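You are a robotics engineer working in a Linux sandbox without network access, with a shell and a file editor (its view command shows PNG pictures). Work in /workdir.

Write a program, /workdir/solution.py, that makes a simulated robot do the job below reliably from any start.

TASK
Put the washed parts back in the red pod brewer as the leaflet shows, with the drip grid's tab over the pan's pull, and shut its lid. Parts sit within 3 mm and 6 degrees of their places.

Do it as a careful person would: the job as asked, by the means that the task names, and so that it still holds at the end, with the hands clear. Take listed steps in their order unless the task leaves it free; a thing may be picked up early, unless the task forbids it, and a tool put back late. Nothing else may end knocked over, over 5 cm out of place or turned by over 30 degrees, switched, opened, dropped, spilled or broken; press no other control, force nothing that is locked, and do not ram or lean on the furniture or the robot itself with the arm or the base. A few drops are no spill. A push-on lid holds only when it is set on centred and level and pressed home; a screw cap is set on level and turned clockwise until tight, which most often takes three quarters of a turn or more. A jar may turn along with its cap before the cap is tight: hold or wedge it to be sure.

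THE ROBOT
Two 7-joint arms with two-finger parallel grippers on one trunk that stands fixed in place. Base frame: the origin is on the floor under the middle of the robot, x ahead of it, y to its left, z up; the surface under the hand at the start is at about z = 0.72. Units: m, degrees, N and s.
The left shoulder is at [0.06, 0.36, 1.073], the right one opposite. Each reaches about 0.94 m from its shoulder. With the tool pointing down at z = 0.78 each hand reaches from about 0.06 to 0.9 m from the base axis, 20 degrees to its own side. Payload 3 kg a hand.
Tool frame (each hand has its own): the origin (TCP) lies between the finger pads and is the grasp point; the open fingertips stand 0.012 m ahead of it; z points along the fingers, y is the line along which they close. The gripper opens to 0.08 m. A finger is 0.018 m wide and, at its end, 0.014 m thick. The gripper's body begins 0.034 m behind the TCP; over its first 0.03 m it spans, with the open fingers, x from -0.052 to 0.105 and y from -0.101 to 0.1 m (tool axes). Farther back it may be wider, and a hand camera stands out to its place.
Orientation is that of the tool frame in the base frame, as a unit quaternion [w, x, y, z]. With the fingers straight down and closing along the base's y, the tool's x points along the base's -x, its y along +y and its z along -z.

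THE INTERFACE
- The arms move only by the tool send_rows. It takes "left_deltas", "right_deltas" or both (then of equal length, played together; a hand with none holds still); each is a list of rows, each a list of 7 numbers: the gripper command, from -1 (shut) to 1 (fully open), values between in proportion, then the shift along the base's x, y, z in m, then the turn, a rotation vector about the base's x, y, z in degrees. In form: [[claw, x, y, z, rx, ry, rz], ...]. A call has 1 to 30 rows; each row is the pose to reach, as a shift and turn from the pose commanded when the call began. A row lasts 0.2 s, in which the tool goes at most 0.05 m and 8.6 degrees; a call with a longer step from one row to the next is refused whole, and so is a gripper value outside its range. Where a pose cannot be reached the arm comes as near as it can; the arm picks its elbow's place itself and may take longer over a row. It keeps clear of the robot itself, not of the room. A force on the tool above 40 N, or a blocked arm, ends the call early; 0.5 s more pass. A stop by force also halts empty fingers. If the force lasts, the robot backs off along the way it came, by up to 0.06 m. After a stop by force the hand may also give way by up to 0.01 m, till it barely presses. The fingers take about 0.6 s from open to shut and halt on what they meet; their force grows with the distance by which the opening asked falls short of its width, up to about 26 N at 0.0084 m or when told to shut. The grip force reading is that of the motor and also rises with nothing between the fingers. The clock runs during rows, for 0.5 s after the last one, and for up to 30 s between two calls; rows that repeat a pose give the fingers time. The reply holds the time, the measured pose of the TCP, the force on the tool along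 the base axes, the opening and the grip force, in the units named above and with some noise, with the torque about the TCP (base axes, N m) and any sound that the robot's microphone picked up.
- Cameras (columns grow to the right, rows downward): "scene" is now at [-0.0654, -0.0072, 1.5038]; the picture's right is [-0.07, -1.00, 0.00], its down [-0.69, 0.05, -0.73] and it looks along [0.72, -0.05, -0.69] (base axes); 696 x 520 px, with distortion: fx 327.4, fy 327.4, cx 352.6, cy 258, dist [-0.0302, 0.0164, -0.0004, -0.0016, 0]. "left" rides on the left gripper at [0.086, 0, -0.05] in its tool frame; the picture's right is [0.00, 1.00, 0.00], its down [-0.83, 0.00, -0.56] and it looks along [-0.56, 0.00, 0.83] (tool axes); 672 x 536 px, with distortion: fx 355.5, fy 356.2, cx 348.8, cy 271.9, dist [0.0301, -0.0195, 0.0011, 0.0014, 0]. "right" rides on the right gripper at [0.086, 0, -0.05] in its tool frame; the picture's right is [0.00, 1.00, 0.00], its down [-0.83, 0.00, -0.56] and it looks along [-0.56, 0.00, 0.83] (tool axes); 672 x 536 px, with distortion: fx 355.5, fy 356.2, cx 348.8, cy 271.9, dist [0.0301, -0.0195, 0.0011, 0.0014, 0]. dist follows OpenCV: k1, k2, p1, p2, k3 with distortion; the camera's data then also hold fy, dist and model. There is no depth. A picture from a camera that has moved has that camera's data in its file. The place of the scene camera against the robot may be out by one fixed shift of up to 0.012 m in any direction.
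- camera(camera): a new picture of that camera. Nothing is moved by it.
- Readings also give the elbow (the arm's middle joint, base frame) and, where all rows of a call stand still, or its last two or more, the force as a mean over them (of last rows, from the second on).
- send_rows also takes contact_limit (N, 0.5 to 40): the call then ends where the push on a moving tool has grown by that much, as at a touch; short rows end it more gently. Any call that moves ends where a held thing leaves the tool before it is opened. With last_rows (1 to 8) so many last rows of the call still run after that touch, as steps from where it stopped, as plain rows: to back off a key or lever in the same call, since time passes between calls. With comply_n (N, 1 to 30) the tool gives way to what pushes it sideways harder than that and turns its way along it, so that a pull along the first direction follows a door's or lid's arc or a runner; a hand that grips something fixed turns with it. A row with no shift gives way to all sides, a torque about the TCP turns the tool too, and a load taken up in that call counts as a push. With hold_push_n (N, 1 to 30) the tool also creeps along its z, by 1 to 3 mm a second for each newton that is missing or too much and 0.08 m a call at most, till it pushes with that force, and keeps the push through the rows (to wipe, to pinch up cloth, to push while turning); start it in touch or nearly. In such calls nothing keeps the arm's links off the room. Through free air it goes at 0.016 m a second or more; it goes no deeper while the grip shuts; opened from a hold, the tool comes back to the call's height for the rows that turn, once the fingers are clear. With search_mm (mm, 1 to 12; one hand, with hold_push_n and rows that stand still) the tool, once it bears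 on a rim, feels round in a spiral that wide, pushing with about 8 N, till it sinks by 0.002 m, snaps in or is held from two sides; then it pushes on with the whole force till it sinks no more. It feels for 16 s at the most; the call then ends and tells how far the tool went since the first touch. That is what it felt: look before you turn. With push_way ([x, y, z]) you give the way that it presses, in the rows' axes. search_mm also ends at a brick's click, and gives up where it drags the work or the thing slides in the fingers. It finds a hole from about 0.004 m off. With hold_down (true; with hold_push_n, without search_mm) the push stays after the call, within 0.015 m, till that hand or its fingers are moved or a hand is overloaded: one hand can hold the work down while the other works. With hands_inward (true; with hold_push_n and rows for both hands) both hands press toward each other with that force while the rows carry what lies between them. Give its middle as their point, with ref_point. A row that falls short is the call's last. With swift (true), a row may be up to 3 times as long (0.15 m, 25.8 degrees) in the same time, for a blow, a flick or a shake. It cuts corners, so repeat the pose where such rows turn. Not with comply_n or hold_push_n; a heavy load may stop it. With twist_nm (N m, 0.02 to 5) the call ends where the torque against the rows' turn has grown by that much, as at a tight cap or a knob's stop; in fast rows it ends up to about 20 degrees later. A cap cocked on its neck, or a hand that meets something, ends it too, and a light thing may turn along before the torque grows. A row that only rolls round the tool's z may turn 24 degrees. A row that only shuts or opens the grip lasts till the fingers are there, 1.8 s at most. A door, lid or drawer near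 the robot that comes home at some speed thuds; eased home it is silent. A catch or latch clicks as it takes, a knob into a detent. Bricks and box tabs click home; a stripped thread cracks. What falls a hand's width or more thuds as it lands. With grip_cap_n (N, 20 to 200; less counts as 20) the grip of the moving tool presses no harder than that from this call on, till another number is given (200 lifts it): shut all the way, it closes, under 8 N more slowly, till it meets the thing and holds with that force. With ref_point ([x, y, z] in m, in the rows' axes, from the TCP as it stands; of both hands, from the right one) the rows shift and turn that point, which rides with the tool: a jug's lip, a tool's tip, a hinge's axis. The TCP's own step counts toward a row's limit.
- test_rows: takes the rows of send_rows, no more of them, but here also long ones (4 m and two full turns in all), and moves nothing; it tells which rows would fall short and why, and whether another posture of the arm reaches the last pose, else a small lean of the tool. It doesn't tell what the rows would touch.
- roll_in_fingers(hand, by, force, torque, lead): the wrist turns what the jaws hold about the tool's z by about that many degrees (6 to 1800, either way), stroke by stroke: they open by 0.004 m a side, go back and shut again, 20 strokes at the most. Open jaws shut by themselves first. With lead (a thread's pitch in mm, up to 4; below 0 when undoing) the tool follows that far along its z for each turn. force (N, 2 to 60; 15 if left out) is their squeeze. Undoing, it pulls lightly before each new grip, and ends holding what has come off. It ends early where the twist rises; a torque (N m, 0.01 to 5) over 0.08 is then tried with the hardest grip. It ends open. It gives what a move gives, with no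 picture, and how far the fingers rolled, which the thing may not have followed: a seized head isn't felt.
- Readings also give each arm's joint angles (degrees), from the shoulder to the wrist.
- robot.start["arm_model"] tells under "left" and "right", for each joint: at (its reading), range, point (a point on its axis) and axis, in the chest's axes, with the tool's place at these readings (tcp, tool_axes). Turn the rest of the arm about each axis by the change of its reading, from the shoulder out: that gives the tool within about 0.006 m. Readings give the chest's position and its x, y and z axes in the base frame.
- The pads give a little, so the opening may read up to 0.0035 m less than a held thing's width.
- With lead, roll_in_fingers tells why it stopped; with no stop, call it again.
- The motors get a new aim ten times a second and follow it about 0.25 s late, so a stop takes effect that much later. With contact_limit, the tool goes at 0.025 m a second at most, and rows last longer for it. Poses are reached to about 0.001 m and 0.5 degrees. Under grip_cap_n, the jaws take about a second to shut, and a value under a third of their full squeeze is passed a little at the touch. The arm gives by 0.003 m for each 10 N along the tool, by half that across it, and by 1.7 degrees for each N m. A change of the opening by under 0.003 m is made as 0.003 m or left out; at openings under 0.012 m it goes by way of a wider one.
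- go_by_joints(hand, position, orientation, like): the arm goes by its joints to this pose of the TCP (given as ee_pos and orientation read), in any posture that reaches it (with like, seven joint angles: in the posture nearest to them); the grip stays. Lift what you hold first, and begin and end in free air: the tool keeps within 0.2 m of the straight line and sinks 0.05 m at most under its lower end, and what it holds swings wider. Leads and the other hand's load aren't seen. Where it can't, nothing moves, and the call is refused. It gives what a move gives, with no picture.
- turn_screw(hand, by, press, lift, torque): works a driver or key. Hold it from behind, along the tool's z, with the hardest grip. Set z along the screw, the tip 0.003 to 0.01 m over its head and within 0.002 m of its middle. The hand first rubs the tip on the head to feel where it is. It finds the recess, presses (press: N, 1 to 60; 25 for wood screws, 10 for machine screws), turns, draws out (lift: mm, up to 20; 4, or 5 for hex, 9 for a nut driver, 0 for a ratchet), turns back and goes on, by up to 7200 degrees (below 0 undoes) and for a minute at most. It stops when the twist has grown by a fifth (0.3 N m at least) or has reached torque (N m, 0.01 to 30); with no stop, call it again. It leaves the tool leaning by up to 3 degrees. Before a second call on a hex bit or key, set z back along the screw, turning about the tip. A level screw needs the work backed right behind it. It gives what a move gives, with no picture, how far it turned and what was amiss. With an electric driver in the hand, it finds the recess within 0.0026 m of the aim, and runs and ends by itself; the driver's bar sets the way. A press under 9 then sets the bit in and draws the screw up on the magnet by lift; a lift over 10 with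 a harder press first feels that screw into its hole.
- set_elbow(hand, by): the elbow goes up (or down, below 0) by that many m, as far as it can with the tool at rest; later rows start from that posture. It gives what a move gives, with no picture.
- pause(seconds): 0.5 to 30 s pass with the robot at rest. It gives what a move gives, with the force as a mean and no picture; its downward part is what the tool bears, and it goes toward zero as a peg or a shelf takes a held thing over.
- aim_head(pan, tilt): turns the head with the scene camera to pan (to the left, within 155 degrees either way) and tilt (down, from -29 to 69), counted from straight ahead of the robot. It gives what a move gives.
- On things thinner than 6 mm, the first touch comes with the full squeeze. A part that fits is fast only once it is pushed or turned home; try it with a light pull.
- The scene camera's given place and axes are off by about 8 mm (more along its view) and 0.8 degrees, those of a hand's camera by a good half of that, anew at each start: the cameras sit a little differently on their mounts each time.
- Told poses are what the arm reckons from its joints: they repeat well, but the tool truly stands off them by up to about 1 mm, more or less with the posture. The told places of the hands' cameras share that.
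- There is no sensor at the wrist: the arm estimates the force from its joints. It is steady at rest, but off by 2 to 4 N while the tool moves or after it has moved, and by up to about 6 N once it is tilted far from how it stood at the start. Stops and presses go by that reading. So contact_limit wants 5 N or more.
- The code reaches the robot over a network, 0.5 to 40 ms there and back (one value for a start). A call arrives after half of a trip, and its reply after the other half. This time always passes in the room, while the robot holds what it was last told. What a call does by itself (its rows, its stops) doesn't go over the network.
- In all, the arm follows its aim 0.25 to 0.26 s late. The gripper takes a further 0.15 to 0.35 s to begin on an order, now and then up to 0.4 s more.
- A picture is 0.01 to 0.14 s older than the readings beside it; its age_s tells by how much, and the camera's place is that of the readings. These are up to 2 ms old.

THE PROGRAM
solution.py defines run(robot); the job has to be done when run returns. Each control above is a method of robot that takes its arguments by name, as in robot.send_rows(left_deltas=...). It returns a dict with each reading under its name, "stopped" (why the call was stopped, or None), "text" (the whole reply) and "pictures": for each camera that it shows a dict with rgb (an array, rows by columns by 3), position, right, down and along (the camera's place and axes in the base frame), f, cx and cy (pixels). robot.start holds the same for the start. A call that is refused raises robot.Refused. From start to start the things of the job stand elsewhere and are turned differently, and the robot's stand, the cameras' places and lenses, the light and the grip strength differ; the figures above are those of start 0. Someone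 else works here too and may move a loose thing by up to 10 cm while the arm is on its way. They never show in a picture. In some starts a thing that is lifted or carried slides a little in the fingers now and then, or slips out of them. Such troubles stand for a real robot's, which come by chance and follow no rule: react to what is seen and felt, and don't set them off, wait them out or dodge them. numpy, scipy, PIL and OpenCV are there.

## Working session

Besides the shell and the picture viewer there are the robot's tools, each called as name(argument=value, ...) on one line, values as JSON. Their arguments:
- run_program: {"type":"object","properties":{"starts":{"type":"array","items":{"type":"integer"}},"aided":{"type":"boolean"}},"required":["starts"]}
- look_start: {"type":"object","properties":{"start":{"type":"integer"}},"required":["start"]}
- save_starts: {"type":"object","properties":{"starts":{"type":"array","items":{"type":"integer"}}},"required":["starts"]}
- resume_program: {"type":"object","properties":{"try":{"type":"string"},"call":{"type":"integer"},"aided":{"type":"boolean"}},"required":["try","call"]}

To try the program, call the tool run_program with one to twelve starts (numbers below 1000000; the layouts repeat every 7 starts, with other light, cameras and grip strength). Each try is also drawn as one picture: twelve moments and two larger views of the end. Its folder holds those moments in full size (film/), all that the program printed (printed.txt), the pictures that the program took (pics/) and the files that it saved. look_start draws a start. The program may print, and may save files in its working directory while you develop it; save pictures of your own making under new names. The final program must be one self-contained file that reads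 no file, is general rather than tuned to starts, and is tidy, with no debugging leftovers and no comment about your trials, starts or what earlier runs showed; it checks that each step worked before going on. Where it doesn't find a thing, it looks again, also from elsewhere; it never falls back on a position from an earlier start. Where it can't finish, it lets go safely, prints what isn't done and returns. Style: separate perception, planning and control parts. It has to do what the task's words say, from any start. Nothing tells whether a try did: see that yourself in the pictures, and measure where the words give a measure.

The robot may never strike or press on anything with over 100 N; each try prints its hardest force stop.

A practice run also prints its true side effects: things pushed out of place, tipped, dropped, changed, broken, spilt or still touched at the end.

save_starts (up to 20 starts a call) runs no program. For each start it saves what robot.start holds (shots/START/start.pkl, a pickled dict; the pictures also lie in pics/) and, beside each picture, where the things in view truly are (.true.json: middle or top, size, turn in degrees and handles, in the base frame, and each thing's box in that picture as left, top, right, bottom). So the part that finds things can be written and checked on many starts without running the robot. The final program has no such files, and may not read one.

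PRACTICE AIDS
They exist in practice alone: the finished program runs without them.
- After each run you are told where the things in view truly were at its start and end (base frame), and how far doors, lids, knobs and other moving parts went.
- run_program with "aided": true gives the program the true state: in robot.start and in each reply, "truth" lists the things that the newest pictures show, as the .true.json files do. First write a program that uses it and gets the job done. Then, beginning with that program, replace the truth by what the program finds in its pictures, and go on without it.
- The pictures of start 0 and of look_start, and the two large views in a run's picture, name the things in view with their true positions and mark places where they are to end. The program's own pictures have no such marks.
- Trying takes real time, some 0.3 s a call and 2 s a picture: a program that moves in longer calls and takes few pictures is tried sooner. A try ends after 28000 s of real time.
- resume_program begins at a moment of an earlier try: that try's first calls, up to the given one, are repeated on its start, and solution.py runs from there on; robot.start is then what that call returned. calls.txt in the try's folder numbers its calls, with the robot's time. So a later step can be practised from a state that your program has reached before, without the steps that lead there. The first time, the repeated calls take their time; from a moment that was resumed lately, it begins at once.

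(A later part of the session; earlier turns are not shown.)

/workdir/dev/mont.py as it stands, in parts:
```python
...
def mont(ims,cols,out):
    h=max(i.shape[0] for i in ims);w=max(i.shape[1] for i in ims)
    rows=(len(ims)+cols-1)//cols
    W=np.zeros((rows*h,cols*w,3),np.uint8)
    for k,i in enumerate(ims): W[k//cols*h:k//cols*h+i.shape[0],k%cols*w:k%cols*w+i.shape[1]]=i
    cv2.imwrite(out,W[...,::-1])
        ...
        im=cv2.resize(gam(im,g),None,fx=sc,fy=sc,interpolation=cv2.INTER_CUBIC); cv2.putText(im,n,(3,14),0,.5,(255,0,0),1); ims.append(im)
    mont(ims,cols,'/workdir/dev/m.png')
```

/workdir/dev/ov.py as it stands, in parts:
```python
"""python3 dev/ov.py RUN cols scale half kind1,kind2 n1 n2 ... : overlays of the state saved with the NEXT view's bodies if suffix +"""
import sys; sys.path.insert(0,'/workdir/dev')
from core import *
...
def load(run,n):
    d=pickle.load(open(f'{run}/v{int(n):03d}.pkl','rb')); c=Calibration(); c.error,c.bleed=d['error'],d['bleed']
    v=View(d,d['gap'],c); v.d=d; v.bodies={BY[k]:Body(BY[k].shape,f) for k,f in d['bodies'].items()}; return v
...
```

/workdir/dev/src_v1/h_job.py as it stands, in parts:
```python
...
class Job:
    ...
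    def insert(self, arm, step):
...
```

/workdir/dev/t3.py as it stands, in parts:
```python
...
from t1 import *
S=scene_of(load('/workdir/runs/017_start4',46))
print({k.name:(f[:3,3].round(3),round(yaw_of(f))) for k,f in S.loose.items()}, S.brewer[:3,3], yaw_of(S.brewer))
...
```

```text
truly, at the start (base frame, m): red pod brewer middle [0.684, -0.066, 0.833], turned -71.0 degrees; pod holder middle [0.701, 0.114, 0.752], turned -90.0 degrees; slim water tank middle [0.728, -0.404, 0.8], turned -83.0 degrees; water filter middle [0.724, -0.275, 0.793], turned -65.0 degrees; tank cover middle [0.843, -0.29, 0.733], turned -10.0 degrees; black drip pan middle [0.632, 0.22, 0.733], turned -85.0 degrees; drip grid middle [0.826, 0.32, 0.73], turned -94.0 degrees; red pod brewer lid middle [0.701, -0.022, 0.992], turned to 105.0 degrees (shut 0.0, open 105.0)
truly, at the end (base frame, m): red pod brewer middle [0.683, -0.066, 0.833], turned -71.0 degrees; slim water tank middle [0.74, -0.107, 0.812], turned -71.0 degrees; water filter middle [0.741, -0.107, 0.809], turned 2.0 degrees; tank cover middle [0.739, -0.107, 0.898], turned 109.0 degrees; black drip pan middle [0.608, -0.054, 0.745], turned -71.0 degrees; drip grid middle [0.62, -0.049, 0.762], turned -71.0 degrees; red pod brewer lid middle [0.636, -0.044, 0.939], turned to -0.0 degrees (shut 0.0, open 105.0)
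truly, parts that move: red pod brewer lid turns from 0 (shut) to 105 (open) degrees: 105 at the start, -0 to 105 on the way, -0 at the end
[ 0.5 -0.6  0.8 -0.1  0.  -0. ] ERR [-1.3  1.1  0. ] tilt 0.0/0
  gap 0.0
  feel True [2.2 0.1 1.3] short [ 0.5 -0.   3.9]
  press 12 [-1.2 -0.8 11.4] z 0.9267
  press 22 [-1.9 -1.2 22.2] z 0.9266
  press 30 [-4.6 -2.1 29.1] z 0.9266
<<short right 18 mm 0.3 deg goal (0.7396,-0.0994,0.9486) yaw -70.4 tilt 162 heading 109 stretch 0.643 [0.8, 42.6, 22.0, 80.8, 3.9, 59.2, -94.2] >>
[v49 t=307] (brewer 0.81 [ 0.2  0.2 -0. ]) placed tank cover 0.83 [-1.3 -0.2  0.5  0.1  0.1 -0.2] ERR [-0.8  2.  -0.5] tilt 0.2/0
placed tank cover 0.72 [-1.1  0.1  0.1  0.   0.  -0.2] ERR [-0.7  2.4 -0.9] tilt 0.1/0

PLAN pod holder at (0.7006,0.1144,0.7191) yaw -0.5 tilt 0: ('pod holder', 'left', 'w 0.051 heading -45 lean 15 stop', None) 0.4s
[v50 t=319] follow pod holder True 1.00 [0.4 0.2 0.1 0.1]
[v51 t=321] follow pod holder True 1.00 [-0.4 -0.   0.3 -0.1]
  feel False [-0.3  1.   0.4] short [ 0.3 -0.2 -0. ]
  gap 0.0493
[v52 t=338] (brewer 0.86 [-0.6 -1.1 -0.6]) held 0.84 hold [-0.3  0.5 -0.2 -0.2 -0.1 -0.1] at [ 0.6  1.8 69.2 -0.1 -0.3  0.1] ERR [-1.3  0.1 -0.6] tilt 0.0/0
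[v53 t=339] (brewer 0.84 [-0.  -0.4 -0.4]) held 0.80 hold [-0.2  0.6 -0.2 -0.2 -0.1 -0.2] at [ 0.1  0.7 57.7 -0.2 -0.3  0.2] ERR [-1.4  0.6 -0.6] tilt 0.0/1
  feel False [ 0.9  0.5 -0.6] short [ 1.1 -0.4  0.2]
[v54 t=344] (brewer 0.72 [ 0.1 -0.1  0.6]) held 0.78 hold [-0.3  0.6 -0.1 -0.2  0.1 -0.2] at [ 0.  -0.6  7.6  0.1  0.3  0.3] ERR [-1.6  0.5 -1. ] tilt 0.0/0
  feel False [-1.3  0.8  3.9] short [ 0.1 -0.2  2.3]
  press 12 [-3.2  2.7 11.7] z 0.9455
<<short left 7 mm 0.3 deg goal (0.6438,-0.0418,0.9675) yaw -160.8 tilt 165 heading 19 stretch 0.596 [29.5, 30.6, 8.6, 94.5, -22.9, 48.9, 70.0] >>
[v55 t=360] (brewer 0.79 [ 0.1  0.1 -0.1]) placed pod holder 1.0 [ 0.4 -1.3  0.3  0.   0.   0. ] ERR [-1.2  0.  -0.4] tilt 0.1/0
placed pod holder 1.0 [ 0.7 -1.3  0.1  0.  -0.  -0. ] ERR [-1.   0.1 -0.6] tilt 0.1/0
[v56 t=366] track True 0.83 (0.6718,-0.0321,0.7191) yaw 19.1 tilt 0
lid read True 105.1
  feel False [-0.1  1.1 -0.5] short [0.3 0.2 0.1]
  gap 0.0439
  feel False [ 2.9  2.  -1.5] short [1.  0.2 0.1]
  feel False [6.8 0.7 0.4] short [0.9 0.8 0.2]
  feel True [5.3 3.6 0.3] short [0.2 0.2 4.7]
  press 15 [ 6.3  5.6 15.9] z 0.9417
<<short left 8 mm 0.0 deg goal (0.5443,-0.0764,0.9706) yaw -160.6 tilt 125 heading 19 stretch 0.504 [83.7, 26.2, -35.7, 113.8, -61.1, 42.8, 118.9] >>
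[v57 t=405] track True 0.79 (0.6703,-0.0319,0.7191) yaw 19.1 tilt 0
lid read True 0.2
All parts are in place and the lid is shut.

start 14: the program ran to its end; ended at 419 s after 221 calls; force stops 0; side effects: none; picture: runs/018_start14/film.png
truly, at the start (base frame, m): red pod brewer middle [0.713, -0.042, 0.833], turned -75.0 degrees; pod holder middle [0.706, 0.12, 0.752], turned -86.0 degrees; slim water tank middle [0.731, -0.411, 0.8], turned -80.0 degrees; water filter middle [0.627, -0.216, 0.793], turned -94.0 degrees; tank cover middle [0.784, -0.245, 0.733], turned 18.0 degrees; black drip pan middle [0.634, 0.218, 0.733], turned -91.0 degrees; drip grid middle [0.854, 0.172, 0.73], turned -89.0 degrees; red pod brewer lid middle [0.733, 0.0, 0.992], turned to 105.0 degrees (shut 0.0, open 105.0)
truly, at the end (base frame, m): red pod brewer middle [0.711, -0.041, 0.833], turned -75.0 degrees; slim water tank middle [0.764, -0.087, 0.812], turned -75.0 degrees; water filter middle [0.765, -0.087, 0.809], turned -36.0 degrees; tank cover middle [0.763, -0.087, 0.898], turned 104.0 degrees; black drip pan middle [0.637, -0.023, 0.745], turned -75.0 degrees; drip grid middle [0.65, -0.019, 0.762], turned -75.0 degrees; pod brewer leaflet middle [1.025, 0.346, 0.853], turned -90.0 degrees; red pod brewer lid middle [0.666, -0.016, 0.939], turned to -0.0 degrees (shut 0.0, open 105.0)
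truly, parts that move: red pod brewer lid turns from 0 (shut) to 105 (open) degrees: 105 at the start, 0 to 105 on the way, -0 at the end
(brewer 0.75 [-0.2  0.  -0.3]) held 0.77 hold [ 0.2  0.2  7.1 -0.2  0.6 -0.2] at [-0.   0.   0.4  0.2  0.2 -0.2] ERR [-0.9 -1.5  0.4] tilt 0.0/0
  gap 0.0
  feel False [1.4 0.4 2.6] short [-0.   0.8  1.5]
  press 12 [-1.2 -0.3 12.2] z 0.9252
<<short right 8 mm 0.1 deg goal (0.7646,-0.0841,0.9472) yaw -75.1 tilt 162 heading 105 stretch 0.665 [4.4, 46.4, 19.4, 72.5, 4.6, 61.1, -89.2] >>
[v50 t=319] (brewer 0.88 [0.2 0.5 0.1]) placed tank cover 0.86 [-1.  -0.9  0.4  0.2  0.2 -0.1] ERR [-1.2 -1.3  0.3] tilt 0.4/0
placed tank cover 0.84 [-0.9 -0.6  0.   0.   0.  -0.3] ERR [-1.2 -1.  -0.1] tilt 0.3/0

PLAN pod holder at (0.7078,0.1242,0.7193) yaw -0.5 tilt 0: ('pod holder', 'left', 'w 0.051 heading -46 lean 15 stop', None) 0.5s
[v51 t=330] follow pod holder True 1.00 [ 1.  -3.2 -0.2 -0.3]
[v52 t=332] follow pod holder True 1.00 [-0.  -0.   0.1 -0. ]
  feel False [0.5 0.  0. ] short [0.6 0.1 0.3]
  gap 0.0497
[v53 t=348] (brewer 0.83 [ 0.5  1.5 -1.2]) held 0.84 hold [-0.2  1.2 -1.3 -0.1  0.1  0.3] at [-0.2 -1.2 71.7  0.   0.  -0.2] ERR [-1.   0.7 -0.7] tilt 0.0/0
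[v54 t=350] (brewer 0.88 [ 0.2  0.  -0.2]) held 0.81 hold [-0.2  1.2 -1.3 -0.1  0.1  0.3] at [-0.3 -0.4 57.3  0.   0.  -0.2] ERR [-1.1  0.4 -0.4] tilt 0.0/0
  feel False [ 1.8  0.9 -0.9] short [ 0.1  0.5 -0. ]
[v55 t=354] (brewer 0.65 [-0.1 -0.1  0.2]) held 0.58 hold [-0.2  1.2 -1.3 -0.1  0.1  0.3] at [0.  0.1 7.4 0.  0.  0.3] ERR [-0.8  0.9 -1. ] tilt 0.0/0
  feel False [1.5 2.8 3. ] short [-0.3 -0.6  1.6]
  press 12 [ 1.8  3.6 11.1] z 0.9448
<<short left 8 mm 0.2 deg goal (0.6746,-0.0147,0.9668) yaw -165.5 tilt 164 heading 15 stretch 0.601 [44.3, 32.0, -13.0, 93.9, -6.8, 44.9, 52.8] >>
[v56 t=371] (brewer 0.80 [-0.1  0.   0.1]) placed pod holder 1.0 [-0.4 -0.   0.2 -0.   0.2 -0. ] ERR [-1.2  0.9 -0.2] tilt 0.2/0
placed pod holder 1.0 [ 0.1  0.   0.  -0.   0.  -0. ] ERR [-0.9  1.  -0.4] tilt 0.1/0
[v57 t=377] track True 0.80 (0.7032,-0.0063,0.7189) yaw 14.6 tilt 0
lid read True 105.7
  feel False [ 1.4  0.1 -1.8] short [0.3 0.2 0.2]
  gap 0.0437
  feel False [ 6.1  1.4 -0.3] short [1.5 0.5 0.5]
  feel False [ 9.2 -0.2  4.1] short [1.5 1.2 3. ]
  feel True [ 1.   1.2 -1.2] short [0.2 0.4 7.3]
  press 15 [ 0.4  3.6 14. ] z 0.9441
<<short left 7 mm 0.2 deg goal (0.5729,-0.0396,0.9736) yaw -164.7 tilt 126 heading 15 stretch 0.480 [81.9, 24.4, -40.8, 117.6, -68.0, 32.7, 118.7] >>
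[v58 t=415] track True 0.79 (0.7008,-0.0056,0.7190) yaw 14.6 tilt 1
lid read True 0.2
All parts are in place and the lid is shut.

start 15: the program ran to its end; ended at 578 s after 375 calls; force stops 0; side effects: none; picture: runs/018_start15/film.png
truly, at the start (base frame, m): red pod brewer middle [0.728, -0.026, 0.833], turned -96.0 degrees; pod holder middle [0.601, 0.131, 0.752], turned -106.0 degrees; slim water tank middle [0.862, -0.385, 0.8], turned -93.0 degrees; water filter middle [0.625, -0.242, 0.793], turned -53.0 degrees; tank cover middle [0.739, -0.252, 0.733], turned 19.0 degrees; black drip pan middle [0.672, 0.265, 0.733], turned -47.0 degrees; drip grid middle [0.841, 0.191, 0.73], turned -114.0 degrees; red pod brewer lid middle [0.762, 0.007, 0.992], turned to 105.0 degrees (shut 0.0, open 105.0)
truly, at the end (base frame, m): red pod brewer middle [0.655, -0.04, 0.833], turned -96.0 degrees; pod holder middle [0.624, 0.0, 0.9], turned -102.0 degrees; slim water tank middle [0.69, -0.101, 0.812], turned -96.0 degrees; water filter middle [0.69, -0.102, 0.809], turned -11.0 degrees; tank cover middle [0.69, -0.101, 0.898], turned 84.0 degrees; black drip pan middle [0.592, 0.004, 0.745], turned -96.0 degrees; drip grid middle [0.606, 0.002, 0.762], turned -96.0 degrees; red pod brewer lid middle [0.622, 0.0, 0.939], turned to 0.0 degrees (shut 0.0, open 105.0)
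truly, parts that move: red pod brewer lid turns from 0 (shut) to 105 (open) degrees: 105 at the start, 0 to 105 on the way, 0 at the end
,1.0900) yaw 180.0 tilt 172 heading -0 stretch 0.526 [51.4, 14.3, -42.1, 112.6, -137.0, -32.1, 119.9] >>
<<short left 129 mm 57.0 deg goal (0.5800,0.2600,1.0900) yaw 180.0 tilt 172 heading -0 stretch 0.526 [52.6, 14.3, -43.8, 113.1, -136.5, -32.1, 119.6] >>
<<short left 127 mm 56.1 deg goal (0.5800,0.2600,1.0900) yaw -180.0 tilt 172 heading -0 stretch 0.526 [57.1, 14.9, -48.7, 113.6, -135.7, -32.1, 119.9] >>
Setback: the left arm fell short.
<<short left 126 mm 55.8 deg goal (0.5800,0.2600,1.0900) yaw 180.0 tilt 172 heading -0 stretch 0.526 [58.3, 15.0, -50.2, 113.8, -135.3, -32.1, 119.9] >>
<<short left 125 mm 55.8 deg goal (0.5800,0.2600,1.0900) yaw -180.0 tilt 172 heading -0 stretch 0.526 [58.1, 14.8, -50.2, 114.1, -135.3, -32.0, 119.6] >>
<<short left 124 mm 55.4 deg goal (0.5800,0.2600,1.0900) yaw -180.0 tilt 172 heading -0 stretch 0.526 [59.5, 15.0, -51.8, 114.4, -134.9, -32.0, 119.7] >>
Setback: the left arm fell short.
<<short left 123 mm 55.0 deg goal (0.5800,0.2600,1.0900) yaw 180.0 tilt 172 heading -0 stretch 0.526 [62.6, 15.7, -55.1, 114.6, -134.3, -32.3, 119.7] >>
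<<short left 122 mm 54.8 deg goal (0.5800,0.2600,1.0900) yaw -180.0 tilt 172 heading -0 stretch 0.526 [63.6, 15.8, -56.4, 114.9, -133.9, -32.2, 119.7] >>
<<short left 120 mm 54.8 deg goal (0.5800,0.2600,1.0900) yaw 180.0 tilt 172 heading -0 stretch 0.526 [63.4, 15.7, -56.4, 115.0, -133.9, -32.2, 119.5] >>
Setback: the left arm fell short.
<<short left 120 mm 54.4 deg goal (0.5800,0.2600,1.0900) yaw 180.0 tilt 172 heading -0 stretch 0.526 [64.3, 15.6, -57.4, 115.5, -133.6, -32.0, 119.5] >>
<<short left 119 mm 54.0 deg goal (0.5800,0.2600,1.0900) yaw 180.0 tilt 172 heading -0 stretch 0.526 [65.2, 15.7, -58.5, 115.7, -133.5, -31.9, 119.9] >>
<<short left 119 mm 53.7 deg goal (0.5800,0.2600,1.0900) yaw 180.0 tilt 172 heading -0 stretch 0.526 [67.9, 16.5, -61.4, 116.0, -132.9, -32.1, 119.9] >>
Setback: the left arm fell short.
Stopping, since too many setbacks. Not done: the lid is not shut.
<<short left 286 mm 35.5 deg goal (0.6700,0.4400,1.0300) yaw 160.0 tilt 180 heading -20 stretch 0.552 [66.3, 16.9, -60.9, 115.7, -132.1, -33.0, 118.6] >>
<<short left 280 mm 35.2 deg goal (0.6700,0.4400,1.0300) yaw 160.0 tilt 180 heading -20 stretch 0.552 [65.6, 16.9, -60.9, 116.0, -131.8, -32.9, 118.1] >>
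<<short left 274 mm 35.3 deg goal (0.6700,0.4400,1.0300) yaw 160.0 tilt 180 heading -20 stretch 0.552 [64.4, 16.8, -60.5, 116.3, -131.2, -33.0, 116.7] >>
While withdrawing: the left arm fell short.
```

```bash
cd /workdir; for s in 2 4 6 7 9 10 11 12 13 14 15; do echo "== $s"; grep -E 'Setback|<<stop|UNWIND|PLAN|calib|heard|track|<<short' runs/018_start$s/printed.txt | grep -v -E '<<short (left|right) [0-9]{1,2} mm 0\.' | cut -c1-190 | head -34; done
```

```text
== 2
[v2 t=15] [v3 t=18] [v4 t=22] [v5 t=25] calib False [0.13, 0.01, 0.04, 0.07, 0.04] [ 0.3   3.75  1.93 -0.2  -0.04  0.42] 0.23
Setback: the pictures of the brewer do not agree.
[v7 t=39] [v8 t=42] [v9 t=46] [v10 t=49] calib True [0.98, 0.88, 0.86, 0.96, 0.99] [ 0.82  0.56  6.63 -0.13 -0.08  0.62] 0.25
[v11 t=61] [v12 t=66] [v13 t=70] [v14 t=74] [v15 t=77] calib True [0.83, 0.92, 0.93, 0.92, 0.99] [-1.04 -0.15  7.27  0.02  0.28 -0.43] 0.42
PLAN drip pan at (0.7508,0.1895,0.7198) yaw -8.8 tilt 0: ('pod holder', 'left', 'w 0.051 heading -1 lean 0 stop', '(0.7078,0.3287,0.7197) yaw 0.0 tilt 0') 2.1s
PLAN drip pan at (0.7508,0.1895,0.7198) yaw -8.8 tilt 0: ('drip pan', 'left', 'w 0.004 heading 81 lean 0 stop', '(0.7078,0.1687,0.7197) yaw -20.0 tilt 0') 1.5s
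Setback: the fingers met something at the drip pan.
PLAN drip pan at (0.7512,0.1891,0.7196) yaw -8.7 tilt 0: ('drip pan', 'left', 'w 0.031 heading -9 lean 18 stop', None) 0.5s
PLAN drip grid at (0.8330,0.3308,0.7200) yaw 28.2 tilt 0: ('drip grid', 'left', 'w 0.032 heading 28 lean 0 stop', '(0.7878,0.1687,0.7197) yaw 0.0 tilt 0') 1.5s
PLAN drip grid at (0.7878,0.1687,0.7197) yaw 0.0 tilt 0: ('drip grid', 'left', 'w 0.032 heading 0 lean 28 stop', None) 0.5s
PLAN water tank at (0.8953,-0.4025,0.7207) yaw -18.0 tilt 0: ('water tank', 'right', 'w 0.003 heading 72 lean 15 stop', None) 0.7s
PLAN water filter at (0.6450,-0.3056,0.7202) yaw -0.0 tilt 0: ('water filter', 'right', 'w 0.02 heading 45 lean 15 stop', None) 1.1s
PLAN tank cover at (0.7596,-0.2692,0.7203) yaw -76.1 tilt 0: ('tank cover', 'right', 'w 0.011 heading 104 lean 0 stop', '(0.7492,-0.3512,0.7197) yaw 0.0 tilt 0') 1.3s
PLAN tank cover at (0.7492,-0.3512,0.7197) yaw 0.0 tilt 0: ('tank cover', 'right', 'w 0.047 heading 90 lean 18 stop', None) 0.3s
PLAN pod holder at (0.7078,0.3287,0.7197) yaw 0.0 tilt 0: ('pod holder', 'left', 'w 0.051 heading 0 lean 15 stop', None) 0.5s
[v70 t=453] track True 0.76 (0.7488,-0.0511,0.7198) yaw -13.9 tilt 0
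[v71 t=491] track True 0.73 (0.7471,-0.0494,0.7201) yaw -13.8 tilt 0
UNWIND left
== 4
[v2 t=14] [v3 t=18] [v4 t=21] [v5 t=24] calib True [0.87, 0.91, 0.83, 0.94, 0.96] [-0.87  4.58 -3.71 -0.33  0.03 -0.  ] 0.23
[v6 t=37] [v7 t=41] [v8 t=44] [v9 t=48] [v10 t=51] calib True [0.88, 0.93, 0.91, 0.94, 0.98] [-0.6   5.74  6.3   0.23  0.16 -0.18] 0.2
PLAN drip pan at (0.6908,0.2227,0.7197) yaw -0.9 tilt 0: ('drip pan', 'left', 'w 0.031 heading -1 lean 18 stop', None) 0.6s
PLAN drip grid at (0.8387,0.2569,0.7198) yaw 24.7 tilt 0: ('drip grid', 'left', 'w 0.032 heading 25 lean 28 stop', None) 0.6s
PLAN water tank at (0.8321,-0.4354,0.7204) yaw 9.1 tilt 0: ('water tank', 'right', 'w 0.003 heading 99 lean 15 stop', None) 1.3s
UNWIND left
PLAN water filter at (0.7176,-0.2135,0.7202) yaw -0.1 tilt 0: ('water filter', 'right', 'w 0.02 heading 45 lean 15 stop', None) 1.6s
PLAN tank cover at (0.9133,-0.2287,0.7205) yaw -92.5 tilt 0: ('tank cover', 'right', 'w 0.011 heading 40 lean 37 stop', '(0.7067,-0.3019,0.7197) yaw 0.0 tilt 0') 1.1s
PLAN tank cover at (0.7067,-0.3019,0.7197) yaw 0.0 tilt 0: ('tank cover', 'right', 'w 0.047 heading 90 lean 18 stop', None) 0.3s
PLAN pod holder at (0.7321,0.1211,0.7196) yaw -0.5 tilt 0: ('pod holder', 'left', 'w 0.051 heading -46 lean 15 stop', None) 0.4s
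[v57 t=361] track True 0.79 (0.7061,-0.0026,0.7198) yaw 12.0 tilt 0
[v58 t=400] track True 0.76 (0.7041,-0.0025,0.7199) yaw 12.2 tilt 0
== 6
[v2 t=16] [v3 t=19] [v4 t=23] [v5 t=26] calib True [0.88, 0.93, 0.85, 0.96, 0.97] [ 2.98 -0.78  3.55 -0.07  0.11  0.52] 0.14
[v6 t=38] [v7 t=42] [v8 t=45] [v9 t=49] [v10 t=52] calib True [0.94, 0.96, 0.94, 0.95, 0.97] [ 4.66 -0.44  0.4  -0.04 -0.13 -0.29] 0.3
PLAN drip pan at (0.6432,0.2224,0.7193) yaw 4.7 tilt 0: ('drip pan', 'left', 'w 0.031 heading 5 lean 18 stop', None) 0.6s
PLAN drip grid at (0.8248,0.3209,0.7196) yaw -4.1 tilt 0: ('drip grid', 'left', 'w 0.032 heading -4 lean 28 stop', None) 0.5s
PLAN water tank at (0.7277,-0.4036,0.7208) yaw 6.2 tilt 0: ('water tank', 'right', 'w 0.003 heading 96 lean 15 stop', None) 0.5s
UNWIND left
PLAN water filter at (0.7257,-0.2753,0.7204) yaw 0.0 tilt 0: ('water filter', 'right', 'w 0.02 heading 45 lean 15 stop', None) 0.9s
PLAN tank cover at (0.8428,-0.2899,0.7205) yaw 80.2 tilt 0: ('tank cover', 'right', 'w 0.047 heading -10 lean 24 stop', None) 0.3s
PLAN pod holder at (0.7010,0.1148,0.7193) yaw -0.6 tilt 0: ('pod holder', 'left', 'w 0.051 heading -46 lean 15 stop', None) 0.5s
[v58 t=354] track True 0.79 (0.6715,-0.0312,0.7194) yaw 19.4 tilt 0
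[v59 t=393] track True 0.76 (0.6697,-0.0310,0.7196) yaw 19.5 tilt 0
== 7
[v2 t=16] [v3 t=19] [v4 t=23] [v5 t=26] calib True [0.84, 0.89, 0.86, 0.94, 0.95] [-1.04 -3.92 -3.14 -0.15  0.07  0.05] 0.24
[v6 t=39] [v7 t=43] [v8 t=47] [v9 t=50] [v10 t=54] calib True [0.86, 0.97, 0.9, 0.96, 0.97] [ 5.03  1.38 11.27  0.06  0.6  -0.11] 0.1
PLAN drip pan at (0.6463,0.2174,0.7208) yaw -1.0 tilt 0: ('drip pan', 'left', 'w 0.031 heading -1 lean 18 stop', None) 0.7s
PLAN drip grid at (0.8542,0.1721,0.7209) yaw 0.8 tilt 0: ('drip grid', 'left', 'w 0.005 heading -89 lean 15 stop', '(0.7039,0.2925,0.7208) yaw 0.0 tilt 0') 1.4s
PLAN drip grid at (0.7039,0.2925,0.7208) yaw 0.0 tilt 0: ('drip grid', 'left', 'w 0.032 heading -0 lean 28 stop', None) 0.5s
PLAN water tank at (0.7295,-0.4113,0.7200) yaw 8.8 tilt 0: ('water tank', 'right', 'w 0.003 heading 99 lean 15 stop', None) 0.5s
UNWIND left
PLAN water filter at (0.6260,-0.2162,0.7196) yaw -0.1 tilt 0: ('water filter', 'right', 'w 0.02 heading 45 lean 15 stop', None) 0.9s
PLAN tank cover at (0.7824,-0.2457,0.7198) yaw -72.4 tilt 0: ('tank cover', 'right', 'w 0.047 heading 18 lean 18 stop', None) 0.3s
PLAN pod holder at (0.7065,0.1203,0.7207) yaw -0.6 tilt 0: ('pod holder', 'left', 'w 0.051 heading -46 lean 15 stop', None) 0.4s
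<<stop 356.8 stopped in row 10 (left hand): the held thing left the tool; the commanded pose is now the measured one at [0.706, 0.12, 0.971] >>
<< 356.8 ['heard: thud'] >>
Setback: the pod holder slipped out of the fingers.
<< 360.8 ['heard: thud'] >>
[v57 t=361] track True 0.93 (0.7049,-0.0076,0.7200) yaw 14.6 tilt 0
== 9
[v2 t=15] [v3 t=18] [v4 t=22] [v5 t=25] calib True [0.82, 0.89, 0.83, 0.94, 0.94] [-3.8  -4.06 -5.3  -0.47  0.21  0.29] 0.33
[v6 t=38] [v7 t=43] [v8 t=46] [v9 t=50] [v10 t=53] calib True [0.82, 0.93, 0.89, 0.94, 0.99] [-0.25 -1.49 -3.7   0.19  0.43 -0.24] 0.26
PLAN drip pan at (0.7496,0.1887,0.7208) yaw -8.8 tilt 0: ('pod holder', 'left', 'w 0.051 heading -1 lean 15 stop', '(0.6457,0.3427,0.7208) yaw 0.0 tilt 0') 2.2s
<<stop 81.3 stopped in row 10 (left hand): the held thing left the tool; the commanded pose is now the measured one at [0.626, 0.256, 0.796] >>
Setback: the pod holder slipped out of the fingers.
[v13 t=86] track True 0.88 (0.6853,-0.0377,0.7201) yaw -11.8 tilt 0
PLAN drip pan at (0.7496,0.1887,0.7208) yaw -8.8 tilt 0: ('drip pan', 'left', 'w 0.031 heading -9 lean 18 stop', None) 0.3s
Setback: the fingers met something at the drip pan.
PLAN drip pan at (0.7508,0.1888,0.7205) yaw -8.7 tilt 0: ('drip pan', 'left', 'w 0.031 heading -9 lean 18 stop', None) 0.3s
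PLAN drip grid at (0.8316,0.3297,0.7208) yaw 28.1 tilt 0: ('drip grid', 'left', 'w 0.032 heading 28 lean 28 stop', None) 0.3s
<<stop 150.8 stopped in row 7 (left hand): the held thing left the tool; the commanded pose is now the measured one at [0.728, 0.242, 0.772] >>
Setback: the drip grid slipped out of the fingers.
[v26 t=160] track True 0.88 (0.6861,-0.0377,0.7200) yaw -11.8 tilt 0
PLAN drip grid at (0.8093,0.3022,0.7208) yaw 25.0 tilt 0: ('drip grid', 'left', 'w 0.032 heading 25 lean 28 stop', None) 0.3s
PLAN water tank at (0.8947,-0.4031,0.7203) yaw -18.1 tilt 0: ('water tank', 'right', 'w 0.003 heading 72 lean 15 stop', None) 0.4s
PLAN water filter at (0.6436,-0.3081,0.7200) yaw 0.1 tilt 0: ('water filter', 'right', 'w 0.02 heading 45 lean 15 stop', None) 0.9s
PLAN tank cover at (0.7580,-0.2712,0.7203) yaw -76.0 tilt 0: ('tank cover', 'right', 'w 0.011 heading 104 lean 0 stop', '(0.6867,-0.3390,0.7208) yaw 0.0 tilt 0') 1.1s
PLAN tank cover at (0.6867,-0.3390,0.7208) yaw 0.0 tilt 0: ('tank cover', 'right', 'w 0.047 heading 90 lean 18 stop', None) 0.1s
== 10
[v2 t=15] [v3 t=18] [v4 t=22] [v5 t=24] calib True [0.89, 0.9, 0.83, 0.96, 0.92] [ 2.07  5.77 -3.54  0.09 -0.38  0.2 ] 0.33
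[v6 t=37] [v7 t=42] [v8 t=46] [v9 t=49] [v10 t=52] calib True [0.86, 0.97, 0.92, 0.96, 0.99] [ 0.43  3.63 -4.47  0.52  0.23 -0.17] 0.13
PLAN drip pan at (0.7754,0.1191,0.7199) yaw -14.2 tilt 0: ('drip pan', 'left', 'w 0.031 heading -14 lean 18 stop', None) 0.6s
PLAN drip grid at (0.8937,0.2802,0.7201) yaw 4.9 tilt 0: ('drip grid', 'left', 'w 0.032 heading 5 lean 28 stop', None) 0.6s
Setback: the drip grid has been moved.
PLAN drip grid at (0.9092,0.3380,0.7206) yaw 8.1 tilt 0: ('drip grid', 'left', 'w 0.032 heading 8 lean 28 stop', None) 0.6s
Setback: the drip grid has been moved.
PLAN drip grid at (0.9185,0.3708,0.7202) yaw 8.4 tilt 0: ('drip grid', 'left', 'w 0.032 heading 8 lean 28 stop', None) 0.6s
PLAN water tank at (0.7243,-0.4255,0.7204) yaw 17.4 tilt 0: ('water tank', 'right', 'w 0.003 heading 107 lean 15 stop', None) 0.6s
UNWIND left
PLAN water filter at (0.6636,-0.3262,0.7204) yaw 0.2 tilt 0: ('water filter', 'right', 'w 0.02 heading 45 lean 15 stop', None) 0.9s
<<stop 216.8 stopped in row 5 (right hand): the held thing left the tool; the commanded pose is now the measured one at [0.664, -0.326, 0.94] >>
Setback: the water filter slipped out of the fingers.
[v40 t=221] track True 0.84 (0.7006,-0.0481,0.7211) yaw -8.0 tilt 0
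PLAN water filter at (0.6637,-0.3264,0.7200) yaw -0.0 tilt 0: ('water filter', 'right', 'w 0.02 heading 45 lean 15 stop', None) 0.9s
<<stop 242.7 stopped in row 8 (right hand): the held thing left the tool; the commanded pose is now the measured one at [0.663, -0.326, 1.028] >>
<< 242.7 ['heard: thud'] >>
Setback: the water filter slipped out of the fingers.
[v44 t=247] track True 0.83 (0.7008,-0.0481,0.7212) yaw -8.0 tilt 0
== 11
[v2 t=14] [v3 t=17] [v4 t=21] [v5 t=24] calib True [0.86, 0.91, 0.83, 0.95, 0.96] [ 1.32 -0.99 -5.26  0.06  0.38  0.2 ] 0.16
[v6 t=36] [v7 t=41] [v8 t=44] [v9 t=48] [v10 t=51] calib True [0.88, 0.95, 0.92, 0.94, 0.98] [  0.82   4.45 -11.03   0.08   0.1    0.04] 0.19
PLAN drip pan at (0.6916,0.2227,0.7203) yaw -0.9 tilt 0: ('drip pan', 'left', 'w 0.031 heading -1 lean 18 stop', None) 0.7s
PLAN drip grid at (0.8398,0.2568,0.7204) yaw 24.7 tilt 0: ('drip grid', 'left', 'w 0.032 heading 25 lean 28 stop', None) 0.5s
PLAN water tank at (0.8335,-0.4350,0.7206) yaw 9.3 tilt 0: ('water tank', 'right', 'w 0.003 heading 99 lean 15 stop', None) 1.3s
UNWIND left
PLAN water filter at (0.7185,-0.2134,0.7204) yaw -0.1 tilt 0: ('water filter', 'right', 'w 0.02 heading 45 lean 15 stop', None) 1.6s
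PLAN tank cover at (0.9145,-0.2279,0.7207) yaw -92.4 tilt 0: ('tank cover', 'right', 'w 0.011 heading 40 lean 37 stop', '(0.7071,-0.3019,0.7203) yaw 0.0 tilt 0') 1.0s
PLAN tank cover at (0.7071,-0.3019,0.7203) yaw 0.0 tilt 0: ('tank cover', 'right', 'w 0.047 heading 90 lean 18 stop', None) 0.3s
PLAN pod holder at (0.7329,0.1211,0.7202) yaw -0.5 tilt 0: ('pod holder', 'left', 'w 0.051 heading -45 lean 15 stop', None) 0.4s
[v61 t=375] track True 0.80 (0.7071,-0.0028,0.7203) yaw 11.9 tilt 0
[v62 t=414] track True 0.77 (0.7063,-0.0026,0.7205) yaw 11.9 tilt 0
== 12
[v2 t=14] [v3 t=17] [v4 t=21] [v5 t=24] calib True [0.85, 0.86, 0.84, 0.94, 0.96] [-2.65 -0.54  2.63 -0.   -0.52  0.64] 0.31
[v6 t=36] [v7 t=40] [v8 t=44] [v9 t=47] [v10 t=50] calib True [0.9, 0.97, 0.94, 0.94, 0.98] [-1.07  0.96 -1.49  0.34 -0.03  0.09] 0.18
PLAN drip pan at (0.6592,0.2593,0.7194) yaw -13.8 tilt 0: ('drip pan', 'left', 'w 0.031 heading -14 lean 18 stop', None) 0.6s
PLAN drip grid at (0.8286,0.1709,0.7193) yaw 17.3 tilt 0: ('drip grid', 'left', 'w 0.005 heading -73 lean 15 stop', '(0.6936,0.2944,0.7192) yaw 0.0 tilt 0') 1.6s
UNWIND left
PLAN drip grid at (0.6936,0.2944,0.7192) yaw 0.0 tilt 0: ('drip grid', 'left', 'w 0.032 heading 0 lean 28 stop', None) 0.4s
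PLAN water tank at (0.8662,-0.4057,0.7186) yaw 7.0 tilt 0: ('water tank', 'right', 'w 0.003 heading 97 lean 15 stop', None) 0.5s
UNWIND left
PLAN water filter at (0.6664,-0.2809,0.7183) yaw 0.0 tilt 0: ('water filter', 'right', 'w 0.02 heading 45 lean 15 stop', None) 0.9s
PLAN tank cover at (0.7741,-0.2825,0.7185) yaw 63.7 tilt 0: ('tank cover', 'right', 'w 0.047 heading -26 lean 18 stop', None) 0.3s
PLAN pod holder at (0.6321,0.1300,0.7191) yaw -0.5 tilt 0: ('pod holder', 'left', 'w 0.051 heading -15 lean 15 stop', None) 0.4s
[v58 t=398] track True 0.81 (0.6939,-0.0059,0.7192) yaw 16.1 tilt 0
<< 423.8 ['heard: thud'] >>
[v59 t=437] track True 0.77 (0.6926,-0.0065,0.7192) yaw 16.3 tilt 0
== 13
[v2 t=14] [v3 t=17] [v4 t=20] [v5 t=24] calib True [0.88, 0.92, 0.86, 0.95, 0.98] [ 3.79 -2.5   5.07  0.18 -0.37 -0.32] 0.17
[v6 t=36] [v7 t=40] [v8 t=43] [v9 t=47] [v10 t=50] calib True [0.95, 0.98, 0.93, 0.96, 0.98] [ 0.79 -3.33 -3.32 -0.09 -0.24 -0.11] 0.1
PLAN drip pan at (0.6431,0.2221,0.7191) yaw 4.6 tilt 0: ('drip pan', 'left', 'w 0.031 heading 5 lean 18 stop', None) 0.6s
PLAN drip grid at (0.8253,0.3202,0.7194) yaw -4.1 tilt 0: ('drip grid', 'left', 'w 0.032 heading -4 lean 28 stop', None) 0.6s
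PLAN water tank at (0.7261,-0.4016,0.7194) yaw 6.3 tilt 0: ('water tank', 'right', 'w 0.003 heading 96 lean 15 stop', None) 0.5s
UNWIND left
Setback: the fingers met something at the water tank.
PLAN water tank at (0.7274,-0.4021,0.7193) yaw 7.1 tilt 0: ('water tank', 'right', 'w 0.003 heading 97 lean 15 stop', None) 0.5s
PLAN water filter at (0.7240,-0.2733,0.7191) yaw 0.0 tilt 0: ('water filter', 'right', 'w 0.02 heading 45 lean 15 stop', None) 0.9s
PLAN tank cover at (0.8413,-0.2878,0.7192) yaw 80.2 tilt 0: ('tank cover', 'right', 'w 0.047 heading -10 lean 24 stop', None) 0.3s
PLAN pod holder at (0.7006,0.1144,0.7191) yaw -0.5 tilt 0: ('pod holder', 'left', 'w 0.051 heading -45 lean 15 stop', None) 0.4s
[v56 t=366] track True 0.83 (0.6718,-0.0321,0.7191) yaw 19.1 tilt 0
[v57 t=405] track True 0.79 (0.6703,-0.0319,0.7191) yaw 19.1 tilt 0
== 14
[v2 t=15] [v3 t=19] [v4 t=22] [v5 t=26] calib True [0.85, 0.91, 0.85, 0.95, 0.95] [ 4.01 -3.44 -2.72  0.27  0.01 -0.23] 0.23
[v6 t=38] [v7 t=42] [v8 t=46] [v9 t=50] [v10 t=53] calib True [0.88, 0.94, 0.93, 0.96, 0.99] [  1.49  -1.46 -12.17  -0.53  -0.17  -0.08] 0.21
PLAN drip pan at (0.6459,0.2184,0.7192) yaw -1.1 tilt 0: ('drip pan', 'left', 'w 0.031 heading -1 lean 18 stop', None) 0.6s
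PLAN drip grid at (0.8534,0.1729,0.7194) yaw 0.6 tilt 0: ('drip grid', 'left', 'w 0.005 heading -89 lean 15 stop', '(0.7036,0.2933,0.7192) yaw 0.0 tilt 0') 1.5s
PLAN drip grid at (0.7036,0.2933,0.7192) yaw 0.0 tilt 0: ('drip grid', 'left', 'w 0.032 heading 0 lean 28 stop', None) 0.5s
PLAN water tank at (0.7295,-0.4114,0.7211) yaw 8.7 tilt 0: ('water tank', 'right', 'w 0.003 heading 99 lean 15 stop', None) 0.5s
UNWIND left
PLAN water filter at (0.6264,-0.2163,0.7207) yaw -0.2 tilt 0: ('water filter', 'right', 'w 0.02 heading 45 lean 15 stop', None) 0.9s
PLAN tank cover at (0.7826,-0.2460,0.7208) yaw -72.5 tilt 0: ('tank cover', 'right', 'w 0.047 heading 18 lean 18 stop', None) 0.3s
PLAN pod holder at (0.7078,0.1242,0.7193) yaw -0.5 tilt 0: ('pod holder', 'left', 'w 0.051 heading -46 lean 15 stop', None) 0.5s
[v57 t=377] track True 0.80 (0.7032,-0.0063,0.7189) yaw 14.6 tilt 0
[v58 t=415] track True 0.79 (0.7008,-0.0056,0.7190) yaw 14.6 tilt 1
== 15
[v2 t=14] [v3 t=17] [v4 t=21] [v5 t=24] calib False [0.23, 0.21, 0.01, 0.0, 0.03] [ 4.3   0.39 -7.03  0.12 -1.16  1.38] 0.36
Setback: the pictures of the brewer do not agree.
[v7 t=38] [v8 t=41] [v9 t=45] [v10 t=48] calib True [0.75, 0.91, 0.88, 0.97, 0.98] [ 0.85  3.26 -2.73  0.04 -0.15  0.29] 0.18
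[v11 t=61] [v12 t=66] [v13 t=69] [v14 t=73] [v15 t=76] calib True [0.95, 0.95, 0.91, 0.94, 0.99] [-2.99  3.28 -5.81 -0.19  0.07 -0.24] 0.25
PLAN drip pan at (0.6803,0.2738,0.7199) yaw 42.9 tilt 0: ('drip pan', 'left', 'w 0.031 heading 43 lean 18 stop', None) 0.7s
<<stop 106.2 stopped in row 4 (left hand): the held thing left the tool; the commanded pose is now the measured one at [0.63, 0.226, 0.758] >>
Setback: the drip pan slipped out of the fingers.
[v18 t=116] track True 0.88 (0.6607,-0.0058,0.7200) yaw -4.8 tilt 0
PLAN drip pan at (0.6787,0.2736,0.7199) yaw 43.6 tilt 0: ('drip pan', 'left', 'w 0.031 heading 44 lean 18 stop', None) 0.5s
PLAN drip grid at (0.8401,0.1916,0.7201) yaw -23.9 tilt 0: ('drip grid', 'left', 'w 0.032 heading -24 lean 28 stop', None) 0.5s
PLAN water tank at (0.8603,-0.3848,0.7203) yaw -3.0 tilt 0: ('water tank', 'right', 'w 0.003 heading 87 lean 15 stop', None) 0.5s
UNWIND left
Setback: the water tank does not go in.
track True 0.87 (0.6613,-0.0043,0.7201) yaw -5.8 tilt 0
PLAN water tank at (0.6400,-0.3843,0.7199) yaw 0.0 tilt 0: ('water tank', 'right', 'w 0.003 heading 90 lean 15 stop', None) 0.4s
PLAN water filter at (0.6254,-0.2411,0.7196) yaw 0.4 tilt 0: ('water filter', 'right', 'w 0.02 heading 45 lean 15 stop', None) 0.9s
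PLAN tank cover at (0.7385,-0.2516,0.7199) yaw -71.3 tilt 0: ('tank cover', 'right', 'w 0.047 heading 19 lean 18 stop', None) 0.3s
PLAN pod holder at (0.6012,0.1312,0.7198) yaw -0.1 tilt 0: ('pod holder', 'left', 'w 0.051 heading -15 lean 15 stop', None) 0.4s
[v112 t=511] track True 0.79 (0.6605,-0.0041,0.7199) yaw -5.7 tilt 0
<<short left 73 mm 30.4 deg goal (0.6152,0.1543,1.0642) yaw 99.3 tilt 155 heading -81 stretch 0.495 [3.6, 18.0, 13.3, 103.7, -147.3, -32.6, 118.6] >>
<<short left 72 mm 30.0 deg goal (0.6152,0.1543,1.0642) yaw 99.3 tilt 155 heading -81 stretch 0.495 [3.1, 18.1, 13.4, 103.7, -146.8, -33.0, 117.5] >>
<<short left 70 mm 29.1 deg goal (0.6152,0.1543,1.0642) yaw 99.3 tilt 155 heading -81 stretch 0.495 [-1.7, 18.8, 18.9, 103.2, -149.7, -32.9, 118.8] >>
Setback: the left arm fell short.
<<short left 165 mm 68.1 deg goal (0.5800,0.2600,1.0900) yaw 180.0 tilt 172 heading -0 stretch 0.526 [-0.2, 18.0, 17.1, 103.9, -149.7, -32.6, 119.6] >>
<<short left 161 mm 67.1 deg goal (0.5800,0.2600,1.0900) yaw 180.0 tilt 172 heading -0 stretch 0.526 [3.9, 17.0, 12.2, 104.7, -148.2, -32.5, 119.5] >>
<<short left 158 mm 65.9 deg goal (0.5800,0.2600,1.0900) yaw 180.0 tilt 172 heading -0 stretch 0.526 [8.5, 15.9, 6.8, 105.7, -147.0, -32.3, 119.9] >>
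Setback: the left arm fell short.
<<short left 155 mm 64.9 deg goal (0.5800,0.2600,1.0900) yaw -180.0 tilt 172 heading -0 stretch 0.526 [12.9, 15.3, 1.6, 106.4, -145.6, -32.3, 119.4] >>
<<short left 151 mm 63.5 deg goal (0.5800,0.2600,1.0900) yaw 180.0 tilt 172 heading -0 stretch 0.526 [19.9, 14.9, -6.4, 107.0, -144.0, -32.8, 119.7] >>
<<short left 148 mm 62.5 deg goal (0.5800,0.2600,1.0900) yaw 180.0 tilt 172 heading -0 stretch 0.526 [24.7, 14.6, -11.9, 107.7, -143.0, -32.8, 119.7] >>
Setback: the left arm fell short.
<<short left 145 mm 61.4 deg goal (0.5800,0.2600,1.0900) yaw 180.0 tilt 172 heading -0 stretch 0.526 [30.3, 14.3, -18.2, 108.6, -141.6, -32.6, 119.8] >>
<<short left 142 mm 60.5 deg goal (0.5800,0.2600,1.0900) yaw 180.0 tilt 172 heading -0 stretch 0.526 [34.7, 14.0, -23.2, 109.6, -140.8, -32.5, 119.8] >>
<<short left 139 mm 60.0 deg goal (0.5800,0.2600,1.0900) yaw -180.0 tilt 172 heading -0 stretch 0.526 [37.3, 13.9, -26.2, 110.1, -140.1, -32.4, 119.8] >>
```

```bash
cd /workdir && cat > dev/show.py <<'E'
import sys; sys.path.insert(0,'/workdir/dev')
from ov import *
ims=[]
for a in sys.argv[3:]:
    r,n=a.split(':'); v=load('/workdir/runs/'+r,n); im=np.ascontiguousarray((v.rgb*255).astype(np.uint8)[::-1,::-1]); 
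    im=cv2.resize(im,None,fx=float(sys.argv[2]),fy=float(sys.argv[2]),interpolation=cv2.INTER_CUBIC)
    cv2.putText(im,a,(3,14),0,.5,(255,0,0),1); ims.append(im)
mont(ims,int(sys.argv[1]),'/workdir/dev/m.png')
E
python3 dev/show.py 2 1 018_start9:13 018_start9:61 018_start10:45 018_start10:46; cat dev/mont.py; head -30 runs/018_start8/printed.txt | cut -c1-200
```

```text
import sys,pickle,cv2,numpy as np
def load(f): return pickle.load(open(f,'rb'))
def gam(im,g=0.6): return (255*(im/255.)**g).astype(np.uint8)
def mont(ims,cols,out):
    h=max(i.shape[0] for i in ims);w=max(i.shape[1] for i in ims)
    rows=(len(ims)+cols-1)//cols
    W=np.zeros((rows*h,cols*w,3),np.uint8)
    for k,i in enumerate(ims): W[k//cols*h:k//cols*h+i.shape[0],k%cols*w:k%cols*w+i.shape[1]]=i
    cv2.imwrite(out,W[...,::-1])
if __name__=='__main__':
    d=sys.argv[1]; cols=int(sys.argv[2]); half=int(sys.argv[3]); sc=float(sys.argv[4]); g=float(sys.argv[5])
    ims=[]
    for n in sys.argv[6:]:
        try: im=load(f'{d}/{n}.pkl')['rgb']
        except FileNotFoundError: continue
        im=im[max(0,272-half):272+half,max(0,349-half):349+half][::-1,::-1]
        im=cv2.resize(gam(im,g),None,fx=sc,fy=sc,interpolation=cv2.INTER_CUBIC); cv2.putText(im,n,(3,14),0,.5,(255,0,0),1); ims.append(im)
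    mont(ims,cols,'/workdir/dev/m.png')
[v1 t=8] find brewer 0.83 (0.7322,0.0078,0.7197) yaw -6.2 tilt 0 2.1s
[v2 t=14] [v3 t=18] [v4 t=21] [v5 t=24] calib True [0.84, 0.86, 0.88, 0.94, 0.98] [ 0.29 -0.81 -0.8  -0.28  0.03 -0.05] 0.25
find water tank 0.94 (0.8617,-0.3852,0.7206) yaw -3.9 tilt 0 2.3s
find water filter 0.99 (0.6267,-0.2432,0.7202) yaw -0.1 tilt 0 0.6s
find tank cover 1.00 (0.7398,-0.2527,0.7204) yaw -71.3 tilt 0 1.5s
[v6 t=37] [v7 t=42] [v8 t=46] [v9 t=49] [v10 t=52] calib True [0.94, 0.95, 0.9, 0.62, 0.93] [-6.84  7.73 -3.28  0.28  0.65  0.52] 0.3
find drip pan 0.99 (0.6800,0.2711,0.7245) yaw 42.9 tilt 0 3.3s
find drip grid 0.94 (0.8383,0.1891,0.7248) yaw -24.0 tilt 0 5.1s
find pod holder 1.00 (0.6011,0.1288,0.7245) yaw -0.2 tilt 0 0.6s

PLAN drip pan at (0.6800,0.2711,0.7245) yaw 42.9 tilt 0: ('pod holder', 'left', 'w 0.051 heading -0 lean 0 stop', '(0.8106,0.3888,0.7247) yaw 0.0 tilt 0') 2.3s
[v11 t=69] follow pod holder True 1.00 [ 1.   0.3 -0.5 -0.1]
[v12 t=71] follow drip pan True 0.88 [ 2.2 -1.  -0.1 -0.1]
follow pod holder True 1.00 [ 0.7 -0.2 -0.2  0.6]
  feel False [ 1.1 -1.2  0.3] short [ 0.  -0.2 -0.6]
  gap 0.0488
[v13 t=87] (brewer 0.00 [0. 0. 0.]) held 0.93 hold [-0.5 -1.7  0.3 -0.2  0.  -0. ] at [  75.5  384.6 -128.8   -0.1    0.1    6.1] ERR [ 1.5 -2.   3.2] tilt 0.0/0
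  feel False [ 1.3 -1.1  1.1] short [-0.4 -0.1  0.2]

PLAN drip pan at (0.6823,0.2719,0.7245) yaw 42.7 tilt 0: ('drip pan', 'left', 'w 0.031 heading 43 lean 18 stop', None) 0.5s
[v14 t=104] follow drip grid True 0.98 [-0.4  2.3 -0.9  0.1]
follow drip pan True 0.99 [-0.1  1.4 -0.4  0.5]
[v15 t=107] follow drip grid True 0.94 [ 2.3  0.1 -1.1 -0.2]
follow drip pan True 0.94 [ 1.1 -1.1 -0.2 -0. ]
  feel False [-0.8  0.6  1.5] short [ 0.4 -0.6 -0. ]
  gap 0.0315
[v16 t=120] (brewer 0.89 [ 2.4 -0.2 -4.1]) held 0.96 hold [ 1.1 -0.1  0.3  0.2  0.2  0.1] at [-41.4   0.1  25.8   0.1   0.    0.3] ERR [-0.5  0.3  3.3] tilt 0.2/0
[v17 t=121] (brewer 0.89 [ 2.4 -0.2 -4.1]) held 0.94 hold [ 1.1 -0.1  0.3  0.2  0.2  0.1] at [-40.   -0.4  15.8   0.1   0.    0.3] ERR [-1.1  0.6  3.3] tilt 0.2/0
  feel False [1.2 1.1 0.8] short [ 0.2  0.3 -1.1]
[v18 t=123] (brewer 0.88 [ 2.3 -0.3 -4.1]) held 0.87 hold [ 1.1 -0.1  0.3  0.2  0.2  0.1] at [-39.9   0.3  -0.7   0.    0.2  -0.1] ERR [-1.   0.3  2.7] tilt 0.2/0
```

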